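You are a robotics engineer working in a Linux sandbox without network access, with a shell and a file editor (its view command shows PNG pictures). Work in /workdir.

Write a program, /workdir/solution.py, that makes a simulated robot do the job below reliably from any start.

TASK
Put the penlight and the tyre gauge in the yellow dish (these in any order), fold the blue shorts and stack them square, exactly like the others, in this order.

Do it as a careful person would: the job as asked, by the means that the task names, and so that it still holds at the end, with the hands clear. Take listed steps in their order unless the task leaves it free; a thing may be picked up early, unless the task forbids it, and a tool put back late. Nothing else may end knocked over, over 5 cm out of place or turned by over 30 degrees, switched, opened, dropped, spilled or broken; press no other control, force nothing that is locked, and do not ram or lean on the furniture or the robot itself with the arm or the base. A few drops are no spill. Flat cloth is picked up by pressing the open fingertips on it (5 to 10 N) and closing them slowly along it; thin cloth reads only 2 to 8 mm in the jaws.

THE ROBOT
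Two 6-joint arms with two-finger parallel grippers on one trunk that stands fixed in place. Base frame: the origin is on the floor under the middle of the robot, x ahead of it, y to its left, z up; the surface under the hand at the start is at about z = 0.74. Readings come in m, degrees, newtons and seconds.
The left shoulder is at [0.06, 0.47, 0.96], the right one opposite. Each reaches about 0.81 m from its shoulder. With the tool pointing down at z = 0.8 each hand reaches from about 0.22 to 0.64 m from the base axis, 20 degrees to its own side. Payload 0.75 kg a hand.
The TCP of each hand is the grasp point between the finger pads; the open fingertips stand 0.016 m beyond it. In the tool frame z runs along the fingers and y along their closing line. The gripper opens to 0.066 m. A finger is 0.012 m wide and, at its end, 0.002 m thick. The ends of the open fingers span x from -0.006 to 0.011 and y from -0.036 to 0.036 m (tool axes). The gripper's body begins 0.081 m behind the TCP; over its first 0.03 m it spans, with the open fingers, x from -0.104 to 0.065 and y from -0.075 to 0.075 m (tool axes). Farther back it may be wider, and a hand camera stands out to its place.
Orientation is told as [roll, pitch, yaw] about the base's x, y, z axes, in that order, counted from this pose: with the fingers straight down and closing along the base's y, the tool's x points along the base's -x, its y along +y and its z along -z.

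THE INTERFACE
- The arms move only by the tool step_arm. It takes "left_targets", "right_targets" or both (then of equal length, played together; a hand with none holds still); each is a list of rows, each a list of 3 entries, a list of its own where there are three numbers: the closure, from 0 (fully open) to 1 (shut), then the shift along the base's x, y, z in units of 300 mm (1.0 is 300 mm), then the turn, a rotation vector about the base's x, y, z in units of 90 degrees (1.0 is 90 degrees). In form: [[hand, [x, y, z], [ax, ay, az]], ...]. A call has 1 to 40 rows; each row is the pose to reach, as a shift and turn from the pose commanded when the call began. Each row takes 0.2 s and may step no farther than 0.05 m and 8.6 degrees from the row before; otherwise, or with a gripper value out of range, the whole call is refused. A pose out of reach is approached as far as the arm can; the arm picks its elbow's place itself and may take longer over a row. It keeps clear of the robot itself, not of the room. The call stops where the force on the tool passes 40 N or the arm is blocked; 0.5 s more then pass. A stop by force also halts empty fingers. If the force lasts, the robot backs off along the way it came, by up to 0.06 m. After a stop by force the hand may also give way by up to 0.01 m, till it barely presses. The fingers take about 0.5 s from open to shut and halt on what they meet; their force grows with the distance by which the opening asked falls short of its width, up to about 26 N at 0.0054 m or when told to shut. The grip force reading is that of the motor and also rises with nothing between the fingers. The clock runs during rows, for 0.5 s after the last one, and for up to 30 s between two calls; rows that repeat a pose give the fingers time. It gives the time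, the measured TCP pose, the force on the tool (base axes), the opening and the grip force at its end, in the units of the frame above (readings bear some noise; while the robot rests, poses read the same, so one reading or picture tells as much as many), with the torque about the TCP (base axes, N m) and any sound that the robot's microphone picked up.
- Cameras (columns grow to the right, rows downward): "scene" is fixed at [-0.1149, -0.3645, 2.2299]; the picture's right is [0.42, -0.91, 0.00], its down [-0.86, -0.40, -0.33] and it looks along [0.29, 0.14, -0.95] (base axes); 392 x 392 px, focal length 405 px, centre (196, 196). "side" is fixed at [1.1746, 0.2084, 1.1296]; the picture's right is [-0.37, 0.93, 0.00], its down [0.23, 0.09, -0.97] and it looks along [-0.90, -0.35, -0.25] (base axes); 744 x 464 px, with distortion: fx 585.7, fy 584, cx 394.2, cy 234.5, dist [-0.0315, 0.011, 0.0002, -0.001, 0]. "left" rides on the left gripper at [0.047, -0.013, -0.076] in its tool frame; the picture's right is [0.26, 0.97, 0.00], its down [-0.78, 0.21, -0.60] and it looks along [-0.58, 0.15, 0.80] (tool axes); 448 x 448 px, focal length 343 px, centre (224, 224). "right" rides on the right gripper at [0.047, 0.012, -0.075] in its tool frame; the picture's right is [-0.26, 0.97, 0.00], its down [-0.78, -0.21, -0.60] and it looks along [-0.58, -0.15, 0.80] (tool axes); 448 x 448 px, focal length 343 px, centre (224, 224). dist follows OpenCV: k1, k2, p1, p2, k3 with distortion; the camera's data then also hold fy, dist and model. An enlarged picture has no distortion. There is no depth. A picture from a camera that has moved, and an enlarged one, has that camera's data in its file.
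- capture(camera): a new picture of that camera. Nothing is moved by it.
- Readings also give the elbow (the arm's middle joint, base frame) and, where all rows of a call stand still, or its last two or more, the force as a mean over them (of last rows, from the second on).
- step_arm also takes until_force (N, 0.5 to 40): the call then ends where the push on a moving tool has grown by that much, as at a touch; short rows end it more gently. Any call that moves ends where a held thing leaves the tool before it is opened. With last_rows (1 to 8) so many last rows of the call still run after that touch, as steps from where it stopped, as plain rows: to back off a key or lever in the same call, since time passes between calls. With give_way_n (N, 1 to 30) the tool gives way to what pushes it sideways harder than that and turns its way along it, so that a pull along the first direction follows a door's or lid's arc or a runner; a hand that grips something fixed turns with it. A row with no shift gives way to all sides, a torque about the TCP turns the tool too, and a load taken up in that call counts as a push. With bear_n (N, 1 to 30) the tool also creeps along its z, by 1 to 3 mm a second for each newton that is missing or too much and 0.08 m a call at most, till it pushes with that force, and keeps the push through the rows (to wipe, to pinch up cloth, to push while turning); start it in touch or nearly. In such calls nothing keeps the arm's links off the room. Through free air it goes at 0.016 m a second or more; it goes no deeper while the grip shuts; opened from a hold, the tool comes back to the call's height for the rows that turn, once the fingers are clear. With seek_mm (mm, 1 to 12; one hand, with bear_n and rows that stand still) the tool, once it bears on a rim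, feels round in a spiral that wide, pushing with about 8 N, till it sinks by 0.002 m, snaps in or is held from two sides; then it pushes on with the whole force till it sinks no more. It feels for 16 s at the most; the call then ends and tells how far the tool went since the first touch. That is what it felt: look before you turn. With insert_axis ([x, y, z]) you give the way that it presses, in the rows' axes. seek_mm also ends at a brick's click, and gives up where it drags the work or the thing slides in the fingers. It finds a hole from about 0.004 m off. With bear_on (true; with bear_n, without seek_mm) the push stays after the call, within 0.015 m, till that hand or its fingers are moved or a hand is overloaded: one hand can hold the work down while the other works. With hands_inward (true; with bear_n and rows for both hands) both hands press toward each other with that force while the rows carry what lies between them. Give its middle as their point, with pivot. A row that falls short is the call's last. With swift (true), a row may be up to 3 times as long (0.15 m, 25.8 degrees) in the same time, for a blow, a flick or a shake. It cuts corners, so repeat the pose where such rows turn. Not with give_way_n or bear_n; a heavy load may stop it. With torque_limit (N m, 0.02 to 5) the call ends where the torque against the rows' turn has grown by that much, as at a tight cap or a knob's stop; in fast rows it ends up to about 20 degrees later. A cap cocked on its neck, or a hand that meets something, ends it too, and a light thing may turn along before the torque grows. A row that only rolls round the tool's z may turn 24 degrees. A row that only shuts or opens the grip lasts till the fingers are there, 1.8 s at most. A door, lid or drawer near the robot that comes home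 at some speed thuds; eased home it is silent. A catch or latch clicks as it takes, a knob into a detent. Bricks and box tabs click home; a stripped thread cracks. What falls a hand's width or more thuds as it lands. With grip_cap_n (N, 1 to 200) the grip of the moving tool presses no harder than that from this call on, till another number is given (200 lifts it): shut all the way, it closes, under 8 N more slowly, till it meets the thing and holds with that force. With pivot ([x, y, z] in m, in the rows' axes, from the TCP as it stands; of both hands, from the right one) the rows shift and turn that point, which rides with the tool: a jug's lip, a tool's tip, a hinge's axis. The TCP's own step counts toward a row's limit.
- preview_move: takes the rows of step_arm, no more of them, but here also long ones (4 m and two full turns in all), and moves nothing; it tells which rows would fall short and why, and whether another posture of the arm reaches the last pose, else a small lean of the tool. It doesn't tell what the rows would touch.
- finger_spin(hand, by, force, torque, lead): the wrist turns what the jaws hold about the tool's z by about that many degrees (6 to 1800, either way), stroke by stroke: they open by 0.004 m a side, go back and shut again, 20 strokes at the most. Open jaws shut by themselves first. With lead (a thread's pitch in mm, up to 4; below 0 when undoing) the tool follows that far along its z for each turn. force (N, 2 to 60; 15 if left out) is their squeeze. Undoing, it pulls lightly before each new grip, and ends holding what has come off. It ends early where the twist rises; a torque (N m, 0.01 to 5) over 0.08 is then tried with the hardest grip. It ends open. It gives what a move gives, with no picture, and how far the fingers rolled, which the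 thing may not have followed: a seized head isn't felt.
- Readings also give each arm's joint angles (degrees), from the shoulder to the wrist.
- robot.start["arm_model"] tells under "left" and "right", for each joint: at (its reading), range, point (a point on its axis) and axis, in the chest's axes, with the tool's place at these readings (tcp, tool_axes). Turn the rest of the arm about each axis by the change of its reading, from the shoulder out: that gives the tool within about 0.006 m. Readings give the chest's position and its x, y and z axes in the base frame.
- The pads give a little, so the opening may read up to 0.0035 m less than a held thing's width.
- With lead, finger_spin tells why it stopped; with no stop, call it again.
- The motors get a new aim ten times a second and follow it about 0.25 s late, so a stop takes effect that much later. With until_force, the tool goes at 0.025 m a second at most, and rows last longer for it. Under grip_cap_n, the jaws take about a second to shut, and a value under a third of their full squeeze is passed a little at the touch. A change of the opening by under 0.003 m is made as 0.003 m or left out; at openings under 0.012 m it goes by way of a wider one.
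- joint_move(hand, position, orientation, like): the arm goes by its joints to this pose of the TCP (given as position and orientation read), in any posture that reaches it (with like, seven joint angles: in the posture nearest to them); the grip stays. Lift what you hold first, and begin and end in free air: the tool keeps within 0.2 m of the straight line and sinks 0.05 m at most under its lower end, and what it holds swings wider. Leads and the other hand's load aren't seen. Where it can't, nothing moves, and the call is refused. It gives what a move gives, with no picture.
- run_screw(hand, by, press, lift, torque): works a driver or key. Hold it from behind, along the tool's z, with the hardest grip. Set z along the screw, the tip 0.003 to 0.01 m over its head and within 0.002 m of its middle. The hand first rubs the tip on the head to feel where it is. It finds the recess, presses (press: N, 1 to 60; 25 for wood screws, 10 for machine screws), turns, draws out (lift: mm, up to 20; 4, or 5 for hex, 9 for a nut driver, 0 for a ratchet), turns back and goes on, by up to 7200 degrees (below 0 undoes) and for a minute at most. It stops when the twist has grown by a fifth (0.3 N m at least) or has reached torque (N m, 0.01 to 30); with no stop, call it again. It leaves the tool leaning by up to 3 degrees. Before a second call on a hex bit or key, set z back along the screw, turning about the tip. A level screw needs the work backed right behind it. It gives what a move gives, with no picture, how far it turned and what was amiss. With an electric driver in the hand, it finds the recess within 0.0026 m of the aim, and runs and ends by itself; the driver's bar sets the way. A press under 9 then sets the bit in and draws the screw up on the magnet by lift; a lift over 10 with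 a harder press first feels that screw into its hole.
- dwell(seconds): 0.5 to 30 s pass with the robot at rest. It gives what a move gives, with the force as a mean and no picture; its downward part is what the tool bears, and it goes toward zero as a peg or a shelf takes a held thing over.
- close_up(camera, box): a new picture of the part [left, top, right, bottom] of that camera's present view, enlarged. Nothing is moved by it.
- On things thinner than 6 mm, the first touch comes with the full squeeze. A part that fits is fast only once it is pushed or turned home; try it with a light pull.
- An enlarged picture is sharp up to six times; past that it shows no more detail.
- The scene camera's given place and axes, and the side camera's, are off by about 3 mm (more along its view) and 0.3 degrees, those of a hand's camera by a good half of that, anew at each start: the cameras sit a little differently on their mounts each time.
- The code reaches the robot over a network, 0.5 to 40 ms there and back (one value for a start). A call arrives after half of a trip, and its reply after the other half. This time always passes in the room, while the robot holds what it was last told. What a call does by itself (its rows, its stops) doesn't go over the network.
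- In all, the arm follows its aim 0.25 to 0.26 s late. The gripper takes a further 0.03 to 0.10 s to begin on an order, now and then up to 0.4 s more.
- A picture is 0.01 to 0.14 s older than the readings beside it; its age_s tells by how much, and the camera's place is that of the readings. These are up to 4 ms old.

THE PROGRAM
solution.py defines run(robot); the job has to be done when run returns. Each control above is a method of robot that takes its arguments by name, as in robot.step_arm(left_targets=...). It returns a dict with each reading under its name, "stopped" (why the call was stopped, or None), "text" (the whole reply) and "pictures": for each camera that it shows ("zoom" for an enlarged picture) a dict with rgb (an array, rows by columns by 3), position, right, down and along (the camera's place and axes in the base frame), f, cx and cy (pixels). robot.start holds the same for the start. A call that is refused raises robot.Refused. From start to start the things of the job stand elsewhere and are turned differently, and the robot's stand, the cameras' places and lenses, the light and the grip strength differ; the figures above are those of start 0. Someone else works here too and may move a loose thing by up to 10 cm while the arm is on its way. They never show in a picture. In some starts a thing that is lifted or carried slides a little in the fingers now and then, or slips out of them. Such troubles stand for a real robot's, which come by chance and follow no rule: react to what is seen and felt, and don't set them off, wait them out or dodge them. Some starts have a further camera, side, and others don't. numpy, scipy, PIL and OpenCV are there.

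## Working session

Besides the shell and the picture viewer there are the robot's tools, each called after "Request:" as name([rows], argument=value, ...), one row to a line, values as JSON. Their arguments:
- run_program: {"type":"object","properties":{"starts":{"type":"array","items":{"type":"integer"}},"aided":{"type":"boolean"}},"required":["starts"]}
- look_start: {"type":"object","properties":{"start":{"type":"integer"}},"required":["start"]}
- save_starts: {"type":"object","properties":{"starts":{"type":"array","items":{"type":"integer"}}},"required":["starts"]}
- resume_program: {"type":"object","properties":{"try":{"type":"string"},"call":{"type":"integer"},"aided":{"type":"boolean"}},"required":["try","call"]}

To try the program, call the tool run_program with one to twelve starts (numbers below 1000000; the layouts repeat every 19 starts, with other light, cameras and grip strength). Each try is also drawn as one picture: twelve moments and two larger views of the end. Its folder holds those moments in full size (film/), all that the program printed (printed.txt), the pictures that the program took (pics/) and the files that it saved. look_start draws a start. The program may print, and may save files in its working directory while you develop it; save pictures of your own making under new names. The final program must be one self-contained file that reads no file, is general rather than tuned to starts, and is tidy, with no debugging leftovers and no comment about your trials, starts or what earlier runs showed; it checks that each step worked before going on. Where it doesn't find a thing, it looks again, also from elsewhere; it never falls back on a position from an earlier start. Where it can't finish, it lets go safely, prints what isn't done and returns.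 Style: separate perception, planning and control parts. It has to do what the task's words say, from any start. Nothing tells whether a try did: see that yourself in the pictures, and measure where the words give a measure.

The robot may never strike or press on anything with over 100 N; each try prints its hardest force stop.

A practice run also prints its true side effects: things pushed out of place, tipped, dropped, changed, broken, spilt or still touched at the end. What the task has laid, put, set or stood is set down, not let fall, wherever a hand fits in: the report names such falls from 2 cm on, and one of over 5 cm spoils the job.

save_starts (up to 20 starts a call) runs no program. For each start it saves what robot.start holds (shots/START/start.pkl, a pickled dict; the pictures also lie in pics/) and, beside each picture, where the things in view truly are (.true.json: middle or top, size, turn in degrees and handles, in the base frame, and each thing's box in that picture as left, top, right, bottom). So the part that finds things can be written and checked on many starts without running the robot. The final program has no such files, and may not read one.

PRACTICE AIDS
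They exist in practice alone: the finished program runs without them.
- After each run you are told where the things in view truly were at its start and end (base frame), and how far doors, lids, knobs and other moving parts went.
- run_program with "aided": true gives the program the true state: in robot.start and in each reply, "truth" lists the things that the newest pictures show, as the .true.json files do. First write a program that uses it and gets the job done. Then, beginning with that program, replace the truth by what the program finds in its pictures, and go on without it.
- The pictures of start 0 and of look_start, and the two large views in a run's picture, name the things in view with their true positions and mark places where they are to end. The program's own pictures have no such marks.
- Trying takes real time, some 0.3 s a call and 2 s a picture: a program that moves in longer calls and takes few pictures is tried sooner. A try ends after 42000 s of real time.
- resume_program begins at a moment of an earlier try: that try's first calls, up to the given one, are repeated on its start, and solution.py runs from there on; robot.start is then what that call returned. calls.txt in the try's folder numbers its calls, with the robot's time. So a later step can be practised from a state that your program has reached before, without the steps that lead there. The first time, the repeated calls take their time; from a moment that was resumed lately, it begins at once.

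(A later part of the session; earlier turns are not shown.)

```bash
cd /workdir && ls && wc -l src/*.py && cat dev/x21.py && cat dev/e19.py && cat dev/mk.sh
```

```text
__pycache__
dev
old
pics
runs
shots
solution.py
src
start0
view
   320 src/a_geometry.py
   295 src/a_plans.py
   227 src/b_perception.py
   132 src/b_qcloth.py
   346 src/c_control.py
   249 src/d_things.py
   315 src/d_tshorts.py
   104 src/e_job.py
  1988 total
# pinch experiments on the strip, and pictures during the lay on the pile
Job.FOLDING_TRIES=1
def stop(s): raise Setback('(no restart)')
Folder.take_off_pile=stop; Folder.put_down=stop
VAR={'base':(.056,11,''),'wide':(.066,11,''),'hard':(.056,20,''),'soft':(.056,6,''),'slow':(.056,11,'slow'),'twice':(.042,11,'twice'),'narrow':(.044,11,''),'fast':(.056,11,'fast')}
def lens(r):
    r.capture(camera='scene'); A,B,C,D,N=r.cloth(); return np.array([distance(A,D),distance(B,C)]),(A[2]+D[2]-B[2]-C[2])
_pinch=Hands.pinch
def xp(s,points,*a,**k):
    if k.get('tug') and not getattr(s,'done',0):
        s.done=1; arms=s.arms; r=arms.robot; names=list(VAR); np.random.default_rng(int(1e4*points['right'][0])).shuffle(names); log('STAGE exp')
        for j,n in enumerate(names[:6]):
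            w,F,mode=VAR[n]; P={h:p+(0,(0.03,-0.02,0.015,-0.035,0.04,-0.01)[j],0) for h,p in points.items()}
            arms.move({h:Goal(s.tool_place(h,P[h])+0.05*UP,None,closure_for(w)) for h in P}); L0,top=lens(r)
            s.press(P,F,j==0); F0=[round(arms.force(h)[2]) for h in HANDS]
            if mode=='slow': arms.set_closure(HANDS,*np.linspace(closure_for(w),0.8,9)[1:],grip_cap_n=28)
            if mode=='fast': arms.set_closure(HANDS,SHUT,grip_cap_n=200)
            else: s.shut(HANDS)
            if mode=='twice':
                arms.move({h:Goal(arms.position(h)+0.03*UP) for h in P}); arms.set_closure(HANDS,closure_for(w)); s.press(P,F); s.shut(HANDS)
            O=lambda:[f'{1000*arms.opening(h):.1f}/{arms.grip_force(h):.0f}' for h in HANDS]; o0=O(); L1,_=lens(r)
            arms.move({h:Goal(arms.position(h)+0.05*UP) for h in P},step=0.02); o1=O(); s.tug(); o2=O()
            log('RES',j,n,F0,'L0',L0,'top',round(top,3),'gather',np.round(1000*(L0-L1)).astype(int),*[f'{h[0]}: '+' '.join(o[i] for o in(o0,o1,o2)) for i,h in enumerate(HANDS)])
            s.put_back(P,{h:closure_for(0.066) for h in P})
        raise Again()
    return _pinch(s,points,*a,**k)
Hands.pinch=xp
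class Again(Exception): pass
_tcf=Folder.take_cross_fold
def tcf(s):
    try: _tcf(s)
    except Again: log('STAGE halved2'); _tcf(s)
Folder.take_cross_fold=tcf
_lay=Folder.lay
def lay(s,places):
    if len(places)==7 and places[-1]['left'][0][2]>PILE_TOP+0.02:
        s.arms.carry(places[0],hold=4); s.cameras.picture('scene'); s.arms.carry(*places[1:5],step=0.035)
        s.cameras.top_view(s.workplace.pile.world(PILE_MIDDLE),0.27); s.arms.carry(*places[5:],step=0.035)
    else: _lay(s,places)
Folder.lay=lay
spy_on('tip_near','inner_hem_corners','far_edge','measure_strip','cross_fold','measure_pack','plan_drag','plan_push','likeliest_waist_end','stacking_place')
def mark(cls,name,before=None,after=None):
    f=getattr(cls,name)
    def w(s,*a,**k):
        if before: log('STAGE',before)
        v=f(s,*a,**k)
        if after: log('STAGE',after)
        return v
    setattr(cls,name,w)
mark(Job,'fold_and_stack','room'); mark(Folder,'take_corner','corner'); mark(Folder,'spread_waistband',None,'hung'); mark(Folder,'take_waist_middle',None,'line')
mark(Folder,'halve',None,'halved'); mark(Folder,'check_pack','packed'); mark(Folder,'lay_on_pile','fetched','stacked'); mark(Job,'return_pile','push','pushed')
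mark(Folder,'take_off_pile','off'); mark(Folder,'put_down','down'); mark(Job,'check_dish','end')
_att=Job.attempt
def attempt(s,step):
    v=_att(s,step)
    if v: log('SETBACK',v)
    return v
Job.attempt=attempt
_lo=Folder.look_at_overhang
def lo(s):
    p=_lo(s); log('   = overhang',round(float(overhang(p)),3),len(p),*((p.min(0),p.max(0)) if len(p) else ()))
    if 'side' in s.arms.robot.start['pictures']: s.cameras.picture('side')
    return p
Folder.look_at_overhang=lo
_lp=Workplace.look_at_pile
def lp(s,*a):
    v=_lp(s,*a); log('   = pile',_show(v)); return v
Workplace.look_at_pile=lp
main=run
#!/bin/bash
cd /workdir; cat src/a_geometry.py src/a_plans.py src/b_*.py src/c_control.py src/d_*.py src/e_job.py dev/dbg.py dev/ids.py dev/$1 dev/wrap.py > solution.py; python3 -m py_compile solution.py
```

```bash
cd /workdir && cat src/d_tshorts.py
```

```text
# ----------------------------------------------------------------------------
# The job: the shorts
# ----------------------------------------------------------------------------

class Folder:
    """Shakes the shorts out, folds them twice and stacks them."""

    def __init__(self, workplace, line):
        self.workplace = workplace
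        self.arms, self.hands, self.cameras = workplace.arms, workplace.hands, workplace.cameras
        self.near, self.front = workplace.table.near, workplace.table.front
        self.line = line
        self.last_let_go = None

    # Shaking out

    def pinch_tip(self, hand, tip, z, inset, line, freedom):
        """Pinches a corner of the cloth, placed more exactly by the hand's own camera."""
        self.hands.hover({hand: Pinch(at(tip.point + inset * tip.inward, z), line, 0.045, freedom)}, height=0.05)
        seen = tip_near(self.cameras.hand_view(hand, tip.point, 0.07, z + 0.005), tip.point)
        if seen and self.hands.pinch({hand: at(seen.point + inset * tip.inward, z)}, level=False):
            return True
        self.hands.release([hand])
        return False

    def take_corner(self):
        """Takes one end of the waistband in the left hand."""
        for attempt in range(5):
            centre = self.workplace.find_shorts()
            if touches(self.workplace.tray, centre, 0.0):
                self.take_corner_from_tray(by_hand=attempt % 2)
            else:
                self.take_corner_from_table(centre)
            if self.hands.holds_cloth("left"):
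                return
        raise Setback("no corner of the shorts is caught")

    def take_corner_from_tray(self, by_hand):
        tray = self.workplace.look_at_tray()
        view = self.cameras.top_view(tray.frame.origin, 0.2, TABLE + 0.012, 0.0012)
        wall = tray.frame.world([(-0.1, tray.width / 2), (0, tray.width / 2)])
        if by_hand or not view.sample(view.framed, wall).all():
            view = self.workplace.view_by_hand(wall.mean(axis=0), 0.15, TABLE + 0.012)
        cloth = largest_patch(view.coloured("blue"))
        tips = cloth_tips(view, cloth, view.seen, 0.014)
        if tips:
            tip = max(tips, key=lambda tip: tray.frame.local(tip.point) @ (-0.35, 1))
            tip = tip._replace(inward=unit(tray.frame.world((0.02, 0.01)) - tip.point))
            self.pinch_tip("left", tip, TABLE + 0.007, 0.026, tray.frame.angle + 90, 10)

    def take_corner_from_table(self, centre):
        """Tries the likeliest corner that has not just failed; the right hand brings one that the left cannot reach."""
        for tip in waist_corners(*self.workplace.look_at_shorts(centre, 0.4, cell=0.0015)):
            hand = next((hand for hand in HANDS if distance(tip.point, SHOULDER[hand]) < FAR_REACH), None)
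            if hand and tip.point[0] > self.near + 0.015 and tip.point[0] > 0.24 and not (
                    self.last_let_go is not None and distance(tip.point, self.last_let_go) < 0.07):
                caught = self.pinch_tip(hand, tip, TABLE + 0.004, 0.017, heading(tip.inward) - 35, 40)
                if caught and hand == "right":
                    self.put_down()
                self.last_let_go = None if caught else tip.point
                return

    def trail_from_corner(self, twist):
        """Lets the shorts hang from the left hand and draws them sideways onto the table."""
        x = max(0.34, self.near + 0.05)
        start, end = -leftmost_reach(x, 0.63), leftmost_reach(x + 0.13, 0.685) + 0.08
        self.arms.carry(reaching("left", (x, start, TABLE + 0.63), 85, twist), hold=3)
        self.arms.carry(reaching("left", (x, start + 0.02, TABLE + 0.53), 60, twist),
                        reaching("left", (x + 0.01, end, TABLE + 0.285), 0, twist))

    def second_corner(self):
        """The waistband's other end, where it lies free beyond the trailing cloth, or None."""
        for lowered in (False, True):
            hand = self.arms.position("left")
            view = self.cameras.top_view(hand[:2] + (0.08, -0.08), 0.2, TABLE + 0.01, 0.0015)
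            tips = cloth_tips(view, view.coloured("blue"), view.warmth() > 0.4 * self.workplace.warmth)
            tip, length = likeliest_waist_end(tips, hand, 0.27 if lowered else 0.285)
            if lowered or length < 0.335:
                return tip
            self.arms.shift({"left": -0.03 * UP})

    def raise_clear(self, hand):
        """Lifts the cloth straight up from where the hand holds it, and on till it hangs free."""
        arms = self.arms
        start = arms.position(hand)
        arms.carry({hand: (at(start, max(start[2], TABLE + 0.36)), yaw_of(arms.aim[hand].axes))})
        self.hands.tighten([hand])
        arms.carry(reaching(hand, (0.5, (0.25 if hand == "left" else -0.1), TABLE + 0.65), 60))

    def spread_waistband(self):
        """From a hold on one end of the waistband to a taut hold on both."""
        arms, hands = self.arms, self.hands
        self.raise_clear("left")
        for twist in (15, 60, -40, 110, -15, -100, 150, 35, -70, -145, 85):
            if not hands.holds_cloth("left"):
                break
            self.trail_from_corner(twist)
            tip = self.second_corner()
            if tip and self.pinch_tip("right", tip, TABLE + 0.004, 0.017, heading(tip.inward) - 35, 40):
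                if self.hang_by_waist():
                    return
                arms.set_closure(["right"], closure_for(0.045))
            arms.park(["right"])
        raise Setback("the waistband is not found")

    def hang_by_waist(self):
        """Lifts both pinches, and tells whether they are a waistband's width apart."""
        self.arms.carry({hand: ((0.46, 0.14 * SIDE[hand], TABLE + 0.56), -20 * SIDE[hand]) for hand in HANDS})
        span = self.hands.stretch(0.38)
        return 0.29 < span < 0.37 and all(map(self.hands.holds_cloth, HANDS))

    def lay_flat(self):
        """Draws the shorts out on the table, legs first and waist farthest."""
        frame, half = Frame(np.array([0.0, self.line]), 0.0), self.hands.span() / 2
        stations = outward_lay(max(self.near + 0.065, 0.245), room_ahead(frame, half, FAR_REACH + 0.01))
        self.lay(two_handed(frame, half, stations, {"left": -20, "right": 20}))
        self.hands.release(HANDS)

    def lay(self, places):
        """Takes what hangs from both hands to a first place, lets it settle and lays it through the others."""
        for _ in range(3):
            laid = self.arms.carry(places[0], hold=4) and self.arms.carry(*places[1:], step=0.035)
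            if not all(map(self.hands.holds_cloth, HANDS)):
                raise Setback("the shorts slip out of the fingers")
            if laid:
                return
        raise Setback("the arms do not get through the laying")

    # Folding lengthwise

    def take_hems(self):
        """Pinches the inner corners of both legs together, first closing the gap between them."""
        arms, hands = self.arms, self.hands
        view, cloth = self.workplace.look_at_shorts((self.front + 0.2, self.line), z=TABLE + 0.005)
        corners = inner_hem_corners(view, cloth, Frame(np.array([self.front + 0.05, self.line]), 180.0))
        if corners is None:
            raise Setback("the shorts do not lie flat")
        for attempt in range(7):
            middle = corners.mean(axis=0)
            skew = np.clip(np.degrees(np.arctan2(corners[0, 0] - corners[1, 0], 0.06)), -30, 30)
            hands.hover({"right": Pinch(at(middle + (0.018, 0), TABLE + 0.004), 90 + skew, FULL_OPENING, 10)}, 90, height=0.06)
            view = self.cameras.hand_view("right", middle, 0.1, TABLE + 0.005)
            seen = inner_hem_corners(view, view.coloured("blue"), Frame(middle, 180.0))
            corners = corners if seen is None else seen
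            if distance(corners.mean(axis=0), middle) > 0.025:
                continue
            gap = corners[1, 1] - corners[0, 1]
            x, y = corners.mean(axis=0)
            point = {"right": at((max(x + 0.018, self.near + 0.02), y), TABLE + 0.004)}
            if gap > (0.022 if attempt < 2 or attempt % 2 else 0.045):
                hands.press(point, level=True)
                arms.set_closure(["right"], closure_for(max(FULL_OPENING + 0.008 - gap, 0.025)))
                arms.settle({"right": hands.tool_place("right", point["right"]) + 0.04 * UP}, 0.02)
                corners = corners.mean(axis=0) + [(0, -0.004), (0, 0.004)]
            elif hands.pinch(point, 0.003, lift=0.04):
                return
            else:
                hands.put_back(point, {"right": closure_for(0.05)})
        raise Setback("the legs' ends are not caught")

    def draw_waist_near(self):
        """Raises the hems until the waistband's middle has come within the left hand's reach."""
        yaw = yaw_of(self.arms.aim["right"].axes)
        for height in (0.18, 0.23, 0.27, 0.3, 0.32):
            self.arms.carry({"right": ((0.24, self.line + 0.02, TABLE + height), yaw)}, step=0.03)
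            waist = far_edge(*self.workplace.look_at_shorts((0.5, self.line), 0.3, TABLE + 0.005))
            if distance(waist.origin, SHOULDER["left"]) < FAR_REACH - 0.005 - 0.001 * max(waist.angle, 0):
                break
        if abs(waist.angle) > 25 or not self.hands.holds_cloth("right"):
            raise Setback("only one leg is held")
        return waist

    def take_waist_middle(self, waist):
        point = at(waist.world((-0.03, 0)), TABLE + 0.004)
        self.hands.hover({"left": Pinch(point, waist.angle + 90, 0.045, 20)}, 90, height=0.06)
        if not self.hands.pinch({"left": point}, 0.0038, {"left": -0.01 * direction(waist.angle)}):
            raise Setback("the waistband's middle is not caught")

    def halve(self):
        """Lifts the flat shorts by their centre line and lays them down doubled, across the table."""
        arms, hands = self.arms, self.hands
        self.take_hems()
        self.take_waist_middle(self.draw_waist_near())
        yaws = {hand: wrapped(yaw_of(arms.aim[hand].axes) + 90) for hand in HANDS}
        lay = Frame(np.array([max(self.near + 0.035, 0.275), 0.0]), 0.0)
        arms.carry(*(two_handed(Frame(np.array([x, self.line]), angle), half, [(0, height)], yaws)[0]
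                     for x, angle, half, height in ((0.41, -70, 0.16, 0.27), (0.44, -35, 0.18, 0.33), (0.5, 0, 0.19, 0.37))))
        half = hands.stretch(0.45) / 2
        self.lay(two_handed(lay, half, inward_lay(0.285, min(0.455, room_ahead(lay, half, 0.745))), yaws))
        hands.release(HANDS)

    # Folding across

    def take_cross_fold(self):
        """Pinches all layers of the halved shorts at both ends of the second fold."""
        view, cloth = self.workplace.look_at_shorts((self.front + 0.13, 0.0))
        strip, misfit = measure_strip(view, cloth)
        if misfit > 0.014:
            raise Setback("the shorts are not halved neatly")
        along, slant = cross_fold({along: strip_edge(view, cloth, strip, along, 1) for along in (0.36, 0.4, 0.44)})
        points = {}
        for hand, inset in (("left", 0.026), ("right", 0.043)):
            across = strip_edge(view, cloth, strip, along, -SIDE[hand]) + SIDE[hand] * inset
            points[hand] = at(strip.world((along + slant * (across - 0.135), across)), TABLE + 0.007)
        line = frame_between(points).angle
        self.hands.hover({hand: Pinch(points[hand], line, 0.056, 60) for hand in HANDS}, -90, height=0.05)
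        if not self.hands.pinch(points, 0.004, {hand: -0.012 * SIDE[hand] * left_of(direction(line)) for hand in HANDS}, 0.06, tug=True):
            raise Setback("the cross fold is not caught")

    def held_line(self):
        """The frame between the hands, half their distance, and their yaws in that frame."""
        frame = frame_between({hand: self.hands.fingertips(hand) for hand in HANDS})
        return frame, self.hands.span() / 2, {hand: yaw_of(self.arms.aim[hand].axes) - frame.angle for hand in HANDS}

    def fold_across(self, stacking):
        """Lifts the halved shorts by the cross fold, lays them down and slides them aside; the left hand keeps its hold."""
        arms, hands = self.arms, self.hands
        self.take_cross_fold()
        held, half, yaws = self.held_line()
        arms.carry(*(two_handed(Frame(held.origin + (ahead, 0), angle), half, [(0, height)], yaws)[0]
                     for ahead, angle, height in ((0, 90, 0.2), (0.015, 75, 0.31), (0.045, 45, 0.33), (0.09, 0, 0.34))))
        half = hands.stretch(0.26) / 2
        lay = Frame(np.array([self.front + 0.04, 0.02]), 0.0)
        self.lay(two_handed(lay, half, doubled_lay(min(0.435, room_ahead(lay, half, 0.745))), yaws))
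        aside = waiting_place(self.workplace.table, stacking, half)
        arms.carry(*two_handed(aside, half, [(0, 0.03)], yaws), step=0.03)
        hold = hands.fingertips("right")
        hands.release(["right"])
        return self.check_pack(aside, hold)

    def check_pack(self, aside, hold):
        """The rectangle round the folded shorts, and where the right hand can take them again."""
        view, cloth = self.workplace.look_at_shorts(aside.world((0.1, 0)), 0.26, TABLE + 0.015, 0.0015)
        arm = (view.warmth() < 0.4 * self.workplace.warmth) & ~view.coloured("blue") & self.workplace.on_table(view)
        pack, misfit = measure_pack(view, cloth, view.grown(view.grown(arm, -0.004), 0.006), aside.angle)
        if misfit > 0.014 or not (0.25 < pack.length < 0.315 and 0.275 < pack.width < 0.34):
            raise Setback("the shorts are not folded neatly")
        edge = edge_point(view, cloth, pack.frame, pack.frame.local(hold) + (0.03, 0), 180)
        return pack, edge + 0.016 * direction(pack.frame.angle)

    # Stacking

    def lay_on_pile(self, pack, hold):
        arms, hands, pile = self.arms, self.hands, self.workplace.pile
        ahead, point = direction(pack.frame.angle), at(hold, TABLE + 0.008)
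        left = hands.fingertips("left")
        hands.hover({"right": Pinch(point, pack.frame.angle, 0.056, 35)}, height=0.05)
        if not hands.pinch({"right": point}, 0.0042, {"right": 0.005 * ahead}):
            raise Setback("the folded shorts are not caught")
        lay = frame_between({hand: pile.world(STACK.frame.world(pack.frame.local(place)))
                             for hand, place in (("left", left), ("right", hold + 0.01 * ahead))})
        held, half, yaws = self.held_line()
        arms.carry(*two_handed(held, half, [(0.02, 0.1), (0.05, 0.25), (0.05, 0.34)], yaws))
        arms.carry(*two_handed(lay, half, [(0.15, 0.37)], yaws))
        half = hands.stretch(0.26) / 2
        places = two_handed(lay, half, doubled_lay(min(0.39, room_ahead(lay, half, 0.745))), yaws, PILE_TOP + 0.006)
        self.lay(places)
        arms.settle({hand: place[0] for hand, place in places[-1].items()}, 0.005)
        hands.release(HANDS)

    def look_at_overhang(self):
        """The points of the stacked shorts that show beside the pile, in its frame."""
        self.arms.park()
        pile = self.workplace.pile
        view = self.cameras.top_view(pile.world(PILE_MIDDLE), 0.27, PILE_TOP + 0.012, 0.0015)
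        stack = largest_patch(view.grown(view.coloured("blue"), -0.004))
        beside = view.grown(view.grown(self.workplace.beside_pile(view), -0.002), 0.002) & view.grown(stack, 0.005)
        return pile.local(view.points[beside & ~ndimage.binary_erosion(beside)])

    def check_stack(self):
        if overhang(self.look_at_overhang()) > 0.03:
            raise Setback("the shorts do not lie square on the pile")

    # Starting over

    def gather(self):
        """Leaves the cloth in one hand at most, and tells which."""
        arms, hands = self.arms, self.hands
        holding = [hand for hand in HANDS if hands.holds_cloth(hand)]
        for hand in HANDS:
            if hand not in holding[:1] and not arms.is_parked(hand):
                hands.release([hand])
        arms.park()
        return holding[0] if holding else None

    def take_off_pile(self):
        """Moves the shorts from the pile's top, or from near it, to the left, and keeps hold of them."""
        if self.gather() == "right":
            self.put_down()
        if not self.hands.holds_cloth("left"):
            try:
                point = at(self.workplace.find_shorts(), TABLE + 0.006)
            except Setback:
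                point = at(self.workplace.pile.world((0.09, -0.07)), PILE_TOP + 0.008)
            self.hands.hover({"left": Pinch(point, 0.0, 0.045, 90)}, height=0.08)
            if not self.hands.pinch({"left": point}, level=False):
                raise Setback("the shorts do not come off the pile")
        self.raise_clear("left")
        self.arms.carry(*(reaching("left", (self.front + 0.13, y, TABLE + height), lean)
                          for y, height, lean in ((0.22, 0.6, 60), (0.3, 0.05, 0))))

    def put_down(self):
        """Trails what is held across the middle of the table and lets go of it there."""
        hand = self.gather()
        if hand:
            x = max(0.37, self.near + 0.11)
            reach = leftmost_reach(x, 0.65)
            start, end = (-reach, 0.33) if hand == "left" else (self.line - 0.12, reach + 0.03)
            self.raise_clear(hand)
            self.arms.carry(reaching(hand, (x, start, TABLE + 0.62), 80), hold=3)
            self.arms.carry(reaching(hand, (x, start + 0.04, TABLE + 0.46), 50), reaching(hand, (x, end, TABLE + 0.05), 0))
            self.last_let_go = self.hands.fingertips(hand)
            self.hands.release([hand])
```

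```bash
cd /workdir && cat dev/e21.py | head -5; dev/mk.sh e21.py && echo built; cat src/c_control.py
```

```text
spy_on('tip_near','inner_hem_corners','far_edge','measure_strip','cross_fold','measure_pack','plan_drag','plan_push','likeliest_waist_end','stacking_place')
def mark(cls,name,before=None,after=None):
    f=getattr(cls,name)
    def w(s,*a,**k):
        if before: log('STAGE',before)
built


# ----------------------------------------------------------------------------
# Control
# ----------------------------------------------------------------------------

ROW_STEP, ROW_TURN = 0.048, 8.0
SHUT = 1.0
PARKING = {hand: Goal(SHOULDER[hand] + (0.05, 0.26 * SIDE[hand], 0.04), tool_axes(45.0 * SIDE[hand])) for hand in HANDS}


def closure_for(opening):
    return float(np.clip(1 - opening / FULL_OPENING, 0, 1))


def stiffness(hand, point):
    """Newtons for each metre that the hand is told to go beyond what it touches."""
    return np.interp(distance(point, SHOULDER[hand]), [0.35, 0.5, 0.7], [1800, 1200, 550])


class Arms:
    """Moves the arms through absolute poses and keeps track of what they were told."""

    def __init__(self, robot):
        self.robot = robot
        self.readings = robot.start if "left_position" in robot.start else robot.dwell(seconds=0.5)
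        self.aim = {hand: Goal(self.position(hand), self.axes(hand), closure_for(self.opening(hand))) for hand in HANDS}
        self.parked_error = {}

    def position(self, hand):
        return np.array(self.readings[hand + "_position"])

    def axes(self, hand):
        return Rotation.from_euler("xyz", self.readings[hand + "_orientation"], degrees=True).as_matrix() @ DOWN

    def force(self, hand):
        return np.array(self.readings[hand + "_contact_force"])

    def torque(self, hand):
        return np.array(self.readings[hand + "_wrist_torque"])

    def opening(self, hand):
        return self.readings[hand + "_opening"]

    def grip_force(self, hand):
        return self.readings[hand + "_grip_force"]

    def error(self, hand):
        return self.position(hand) - self.aim[hand].position

    def move(self, *waypoints, step=ROW_STEP, hold=0, **options):
        """Goes through waypoints, each a Goal per hand. Tells whether the last was reached."""
        hands = [hand for hand in HANDS if any(hand in waypoint for waypoint in waypoints)]
        rows = [{hand: self.aim[hand] for hand in hands}]
        for waypoint in waypoints:
            rows += self._rows_between(rows[-1], waypoint, step)
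        rows = rows[1:] + rows[-1:] * hold
        return all(self._play(rows[first:first + 40], options) for first in range(0, len(rows), 40))

    @staticmethod
    def _rows_between(start, waypoint, step):
        end = {hand: Goal(*(old if new is None else new for old, new in zip(goal, waypoint.get(hand, Goal()))))
               for hand, goal in start.items()}
        count = int(np.ceil(max(max(np.linalg.norm(end[hand].position - goal.position) / step,
                                    angle_between(end[hand].axes, goal.axes) / ROW_TURN, 1) for hand, goal in start.items())))
        return [{hand: blend(goal, end[hand], share)._replace(closure=goal.closure + share * (end[hand].closure - goal.closure))
                 for hand, goal in start.items()} for share in np.arange(1, count + 1) / count]

    def _play(self, rows, options):
        targets = {}
        for hand in rows[0]:
            origin = self.aim[hand]
            targets[hand + "_targets"] = [
                [float(np.clip(row[hand].closure, 0, 1)), ((row[hand].position - origin.position) / 0.3).tolist(),
                 (Rotation.from_matrix(row[hand].axes @ origin.axes.T).as_rotvec() / (np.pi / 2)).tolist()]
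                for row in rows]
        self.readings = self.robot.step_arm(**targets, **options)
        shortfall = re.search(r"\(row (\d+):[^)]*short by ([\d.]+) m", self.readings["text"])
        reached = not self.readings["stopped"] and "out of reach" not in self.readings["text"]
        for hand, goal in rows[-1].items():
            if reached:
                self.aim[hand] = goal
            elif shortfall and not self.readings["stopped"] and float(shortfall[2]) < 0.012:
                self.aim[hand] = rows[int(shortfall[1]) - 1][hand]
            else:
                self.aim[hand] = Goal(self.position(hand), self.axes(hand), goal.closure)
        return reached

    def orient(self, positions, options):
        """Picks orientations for some hands that keep them clear of each other and of a hand that holds still."""
        still = {hand: self.aim[hand] for hand in HANDS if hand not in options}
        return choose_orientations({**positions, **{hand: aim.position for hand, aim in still.items()}},
                                   {**options, **{hand: (aim.axes[None], np.zeros(1)) for hand, aim in still.items()}})

    def carry(self, *places, **options):
        """Goes through places, each a (position, yaw[, lean]) per hand, leaning the tool as the reach demands."""
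        waypoints = []
        for place in places:
            before = waypoints[-1] if waypoints else self.aim
            positions = {hand: np.array(wish[0], float) for hand, wish in place.items()}
            axes = self.orient(positions, {
                hand: carry_options(hand, positions[hand], *wish[1:], before=before[hand]) for hand, wish in place.items()})
            waypoints.append({hand: Goal(positions[hand], axes[hand]) for hand in place})
        return self.move(*waypoints, **options)

    def travel(self, goals):
        """Takes hands to poses by way of free air."""
        if all(distance(self.aim[hand].position, goal.position) < 0.07
               and angle_between(self.aim[hand].axes, goal.axes) < 60 for hand, goal in goals.items()):
            return self.move(goals)
        return self.move(*free_ways(self.aim, goals))

    def shift(self, offsets, closure=None, **options):
        return self.move({hand: Goal(self.aim[hand].position + offset, None, closure)
                          for hand, offset in offsets.items()}, **options)

    def settle(self, positions, tolerance=0.004):
        """Brings the hands to positions as they are read, against the joints' friction."""
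        for _ in range(3):
            offsets = {hand: position - self.position(hand) for hand, position in positions.items()}
            if max(map(np.linalg.norm, offsets.values())) < tolerance or not self.shift(offsets):
                break

    def set_closure(self, hands, *closures, **options):
        return self.move(*({hand: Goal(closure=closure) for hand in hands} for closure in closures), **options)

    def withdraw(self, hands, height=0.07):
        """Draws the hands back along their fingers."""
        return self.shift({hand: -height * self.aim[hand].axes[:, 2] + 0.02 * UP for hand in hands})

    def is_parked(self, hand):
        return distance(self.aim[hand].position, PARKING[hand].position) < 0.06

    def park(self, hands=HANDS):
        """Swings hands out of the scene camera's view of the table, unless they are shut on something."""
        goals = {hand: PARKING[hand] for hand in hands if self.aim[hand].closure < 0.95 and not self.is_parked(hand)}
        if goals and self.travel(goals):
            for hand in goals:
                self._allow_for_creep(hand)

    def _allow_for_creep(self, hand):
        """Bearing on something shifts the robot's own aim, which shows as a changed error at the parking place."""
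        creep = self.error(hand) - self.parked_error.setdefault(hand, self.error(hand))
        if np.linalg.norm(creep) > 0.01:
            self.aim[hand] = self.aim[hand]._replace(position=self.aim[hand].position + creep)


Pinch = namedtuple("Pinch", "point line opening freedom", defaults=(0.045, 40))


class Hands:
    """Takes hold of things and of cloth, and lets them go."""

    PRESS = 11.0
    GRIP = 28.0

    def __init__(self, arms):
        self.arms = arms

    def hover(self, pinches, later_turn=0.0, height=0.04, setback=0.0):
        """Brings the fingers over the points, closing along the lines."""
        arms = self.arms
        axes = arms.orient({hand: pinch.point + FINGERTIP * UP for hand, pinch in pinches.items()}, {
            hand: pinch_options(hand, pinch.point, pinch.line, pinch.freedom, later_turn) for hand, pinch in pinches.items()})
        goals = {}
        for hand, pinch in pinches.items():
            position = pinch.point + height * UP + axes[hand] @ (setback, 0, -FINGERTIP)
            goals[hand] = Goal(position, axes[hand], None if pinch.opening is None else closure_for(pinch.opening))
        return arms.travel(goals)

    def fingertips(self, hand):
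        return self.arms.position(hand) + FINGERTIP * self.arms.axes(hand)[:, 2]

    def tool_place(self, hand, point):
        """Where the tool stands when its fingertips are at a point."""
        return point - FINGERTIP * self.arms.axes(hand)[:, 2]

    def lower(self, hand, point, clear=0.035):
        """Takes the fingertips to a point from straight above, or until they touch; tells how far above it they end."""
        arms, place = self.arms, self.tool_place(hand, point)
        arms.settle({hand: place + clear * UP}, 0.003)
        arms.shift({hand: place - arms.position(hand) + 0.005 * UP}, step=0.012)
        for _ in range(8):
            offset = place - arms.position(hand)
            if offset[2] > -0.002 or arms.force(hand)[2] > 6 or not arms.shift({hand: np.clip(offset, -0.006, 0.006)}):
                break
        if arms.force(hand)[2] > 6:
            arms.shift({hand: 0.003 * UP})
        return arms.position(hand)[2] - place[2]

    def shut(self, hands):
        """Shuts the fingers, and once more from a little wider where the grip stays weak."""
        arms = self.arms
        for again in range(3):
            if again:
                arms.move({hand: Goal(closure=closure_for(arms.opening(hand) + 0.004)) for hand in hands})
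            if not arms.set_closure(hands, SHUT, grip_cap_n=self.GRIP):
                arms.set_closure(hands, SHUT)
            hands = [hand for hand in hands if arms.opening(hand) > 0.001 and arms.grip_force(hand) < 15]
            if not hands:
                break

    def let_go(self, hand, margin=0.008):
        """Opens just enough to free a thing and rises off it."""
        self.arms.set_closure([hand], closure_for(self.arms.opening(hand) + margin))
        self.arms.withdraw([hand])

    def press(self, points, force=PRESS, level=False):
        """Presses the fingertips on the cloth; if asked, so that both of them bear."""
        arms = self.arms
        aim = {hand: self.tool_place(hand, point) - arms.error(hand) * [0.7, 0.7, 0] - 0.7 * force / stiffness(hand, point) * UP
               for hand, point in points.items()}
        arms.move({hand: Goal(at(aim[hand], arms.aim[hand].position[2])) for hand in aim},
                  {hand: Goal(aim[hand] + 0.018 * UP) for hand in aim}, {hand: Goal(aim[hand]) for hand in aim}, step=0.02)
        self._bear(points, force)
        if level:
            for angle in (4.0, 2.0, 1.0):
                self._roll_level(points, angle)
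            self._bear(points, force)

    def _bear(self, points, force):
        arms = self.arms
        for _ in range(5):
            lacks = {hand: force - arms.force(hand)[2] for hand, point in points.items()
                     if arms.force(hand)[2] < force - 1.5 and self.fingertips(hand)[2] > point[2] - 0.018}
            gaps = {hand: max(self.fingertips(hand)[2] - points[hand][2], 0) * (lack > force - 3) for hand, lack in lacks.items()}
            if not lacks or not arms.shift({hand: -min(gaps[hand] + (lack + 1) / stiffness(hand, points[hand]), 0.015) * UP
                                            for hand, lack in lacks.items()}):
                break

    def _roll_level(self, points, angle):
        """Lifts the fingers, rolls them the way the wrist's torque shows, and presses again."""
        arms, goals, lifts = self.arms, {}, {}
        for hand, point in points.items():
            aim = arms.aim[hand]
            torque = arms.torque(hand) - FINGERTIP * np.cross(arms.axes(hand)[:, 2], arms.force(hand))
            position = aim.position + 0.6 * at(point - self.fingertips(hand), 0)
            rolled = rolled_about_tips(position, aim.axes, angle * np.sign(torque @ hinge_of(aim.axes)))
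            slack = min(posture(hand, rolled[0] + rise * UP, rolled[1]).slack for rise in (-0.01, 0.07))
            goals[hand] = Goal(*rolled) if slack > 0.5 else Goal(aim.position, aim.axes)
            lifts[hand] = (max(arms.error(hand)[2], 0) + 0.03) * UP
        raised = {hand: goal._replace(position=goal.position + lifts[hand]) for hand, goal in goals.items()}
        arms.move({hand: Goal(arms.aim[hand].position + lifts[hand]) for hand in goals}, raised, raised, goals, step=0.025)

    def pinch(self, points, least=0.001, deeper=None, lift=0.025, level=True, tug=False):
        """Gathers cloth under the hovering fingers and lifts it; tells whether each hand holds at least this thickness.

        With a step for each hand that leads deeper into the cloth, a thin hold is put back and tried again there.
        """
        arms, points, thin = self.arms, dict(points), list(points)
        closures = {hand: arms.aim[hand].closure for hand in points}
        for again in range(4 if deeper else 1):
            if again:
                self.put_back({hand: points[hand] for hand in thin}, closures)
                points.update({hand: points[hand] + at(deeper[hand], 0) / again for hand in thin})
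            self.press({hand: points[hand] for hand in thin}, self.PRESS + 2 * again, level and not again)
            self.shut(thin)
            arms.move({hand: Goal(arms.position(hand) + lift * UP) for hand in thin}, step=0.02)
            if tug and all(arms.opening(hand) > least for hand in points):
                self.tug()
            thin = [hand for hand in points if not least < arms.opening(hand) < 0.025]
            if not thin:
                break
        return not thin

    def tug(self):
        """Pulls the hands apart for a moment, which draws out layers that are barely caught."""
        before = {hand: Goal(self.arms.aim[hand].position) for hand in HANDS}
        self.stretch(self.span() + 0.04, 10.0)
        self.arms.move(before)
        self.tighten(HANDS)

    def put_back(self, points, closures):
        """Sets pinched cloth down where it was, and smooths it by opening the fingers on it."""
        self.press(points, 6.0)
        self.arms.move({hand: Goal(closure=closures[hand]) for hand in points})
        self.arms.move({hand: Goal(self.tool_place(hand, point) + 0.05 * UP) for hand, point in points.items()})

    def approach(self, hand, path, height, way=None):
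        """Brings the shut fingers over the start of a path, in a posture that can follow it."""
        axes = self.arms.orient({hand: path[0] + FINGERTIP * UP}, {hand: path_options(hand, path, way)})[hand]
        self.arms.travel({hand: Goal(path[0] + height * UP - FINGERTIP * axes[:, 2], axes, 0.9)})

    def drag(self, hand, path, force=6.0):
        """Presses the fingers on something flat and takes it along a path."""
        arms = self.arms
        self.approach(hand, path, 0.045)
        self.press({hand: path[0]}, force + 3)
        lead = arms.aim[hand].position - at(self.fingertips(hand) - path[0], 0) - path[0]
        arms.move(*({hand: Goal(point + lead)} for point in path[1:]), step=0.025, bear_n=force)
        arms.shift({hand: at(path[-1] - self.fingertips(hand), 0)}, bear_n=force)
        arms.withdraw([hand], 0.09)

    def push(self, hand, start, end, tips_first=True):
        """Moves the fingertips just above the table from one point to another, and tells where they got."""
        arms, way = self.arms, at(unit((end - start)[:2]), 0)
        self.approach(hand, [start, end], 0.08, way[:2] if tips_first else None)
        self.lower(hand, start, 0.06)
        arms.shift({hand: at(end - self.fingertips(hand) - 0.004 * way, 0)}, step=0.02)
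        for _ in range(3):
            offset = end - self.fingertips(hand)
            if offset @ way < 0.002 or not arms.shift({hand: at(offset, max(offset[2], -0.004))}):
                break
        reached = self.fingertips(hand)
        arms.shift({hand: -0.035 * way + 0.01 * UP})
        arms.withdraw([hand], 0.09)
        return reached

    def slide(self, hand, offset, turn):
        """Moves what is gripped over the table, leaning along the fingers' faces as the reach demands."""
        arms = self.arms
        point, line = self.fingertips(hand) + offset, heading(arms.aim[hand].axes[:, 1]) + turn
        axes, cost = pinch_options(hand, point, line, 0, tilt=tilt_of(arms.aim[hand].axes))
        cost = cost + 1000 * (axes[:, :, 1] @ arms.aim[hand].axes[:, 1] < 0)
        axes = arms.orient({hand: point}, {hand: (axes, cost)})[hand]
        arms.move({hand: Goal(point - FINGERTIP * axes[:, 2] - arms.error(hand), axes)}, step=0.025)

    def holds_cloth(self, hand):
        return self.arms.aim[hand].closure > 0.94 and 0.001 < self.arms.opening(hand) < 0.025

    def holds_thing(self, hand):
        return 0.012 < self.arms.opening(hand) < 0.036

    def tighten(self, hands):
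        weak = [hand for hand in hands if self.holds_cloth(hand) and self.arms.grip_force(hand) < 15]
        if weak:
            self.arms.set_closure(weak, 0.95, SHUT)

    def span(self):
        return float(np.linalg.norm(self.arms.position("left") - self.arms.position("right")))

    def stretch(self, longest, pull=7.5):
        """Moves the hands apart until the cloth is taut, and gives the span."""
        arms = self.arms
        while self.span() < longest:
            apart = unit(arms.position("left") - arms.position("right"))
            if (arms.force("right") - arms.force("left")) @ apart / 2 > pull:
                arms.shift({hand: -0.004 * SIDE[hand] * apart for hand in HANDS})
                break
            if not arms.shift({hand: 0.012 * SIDE[hand] * apart for hand in HANDS}):
                break
        return self.span()

    def release(self, hands, opening=0.045):
        self.arms.set_closure(hands, closure_for(opening))
        self.arms.withdraw(hands, 0.06)
```

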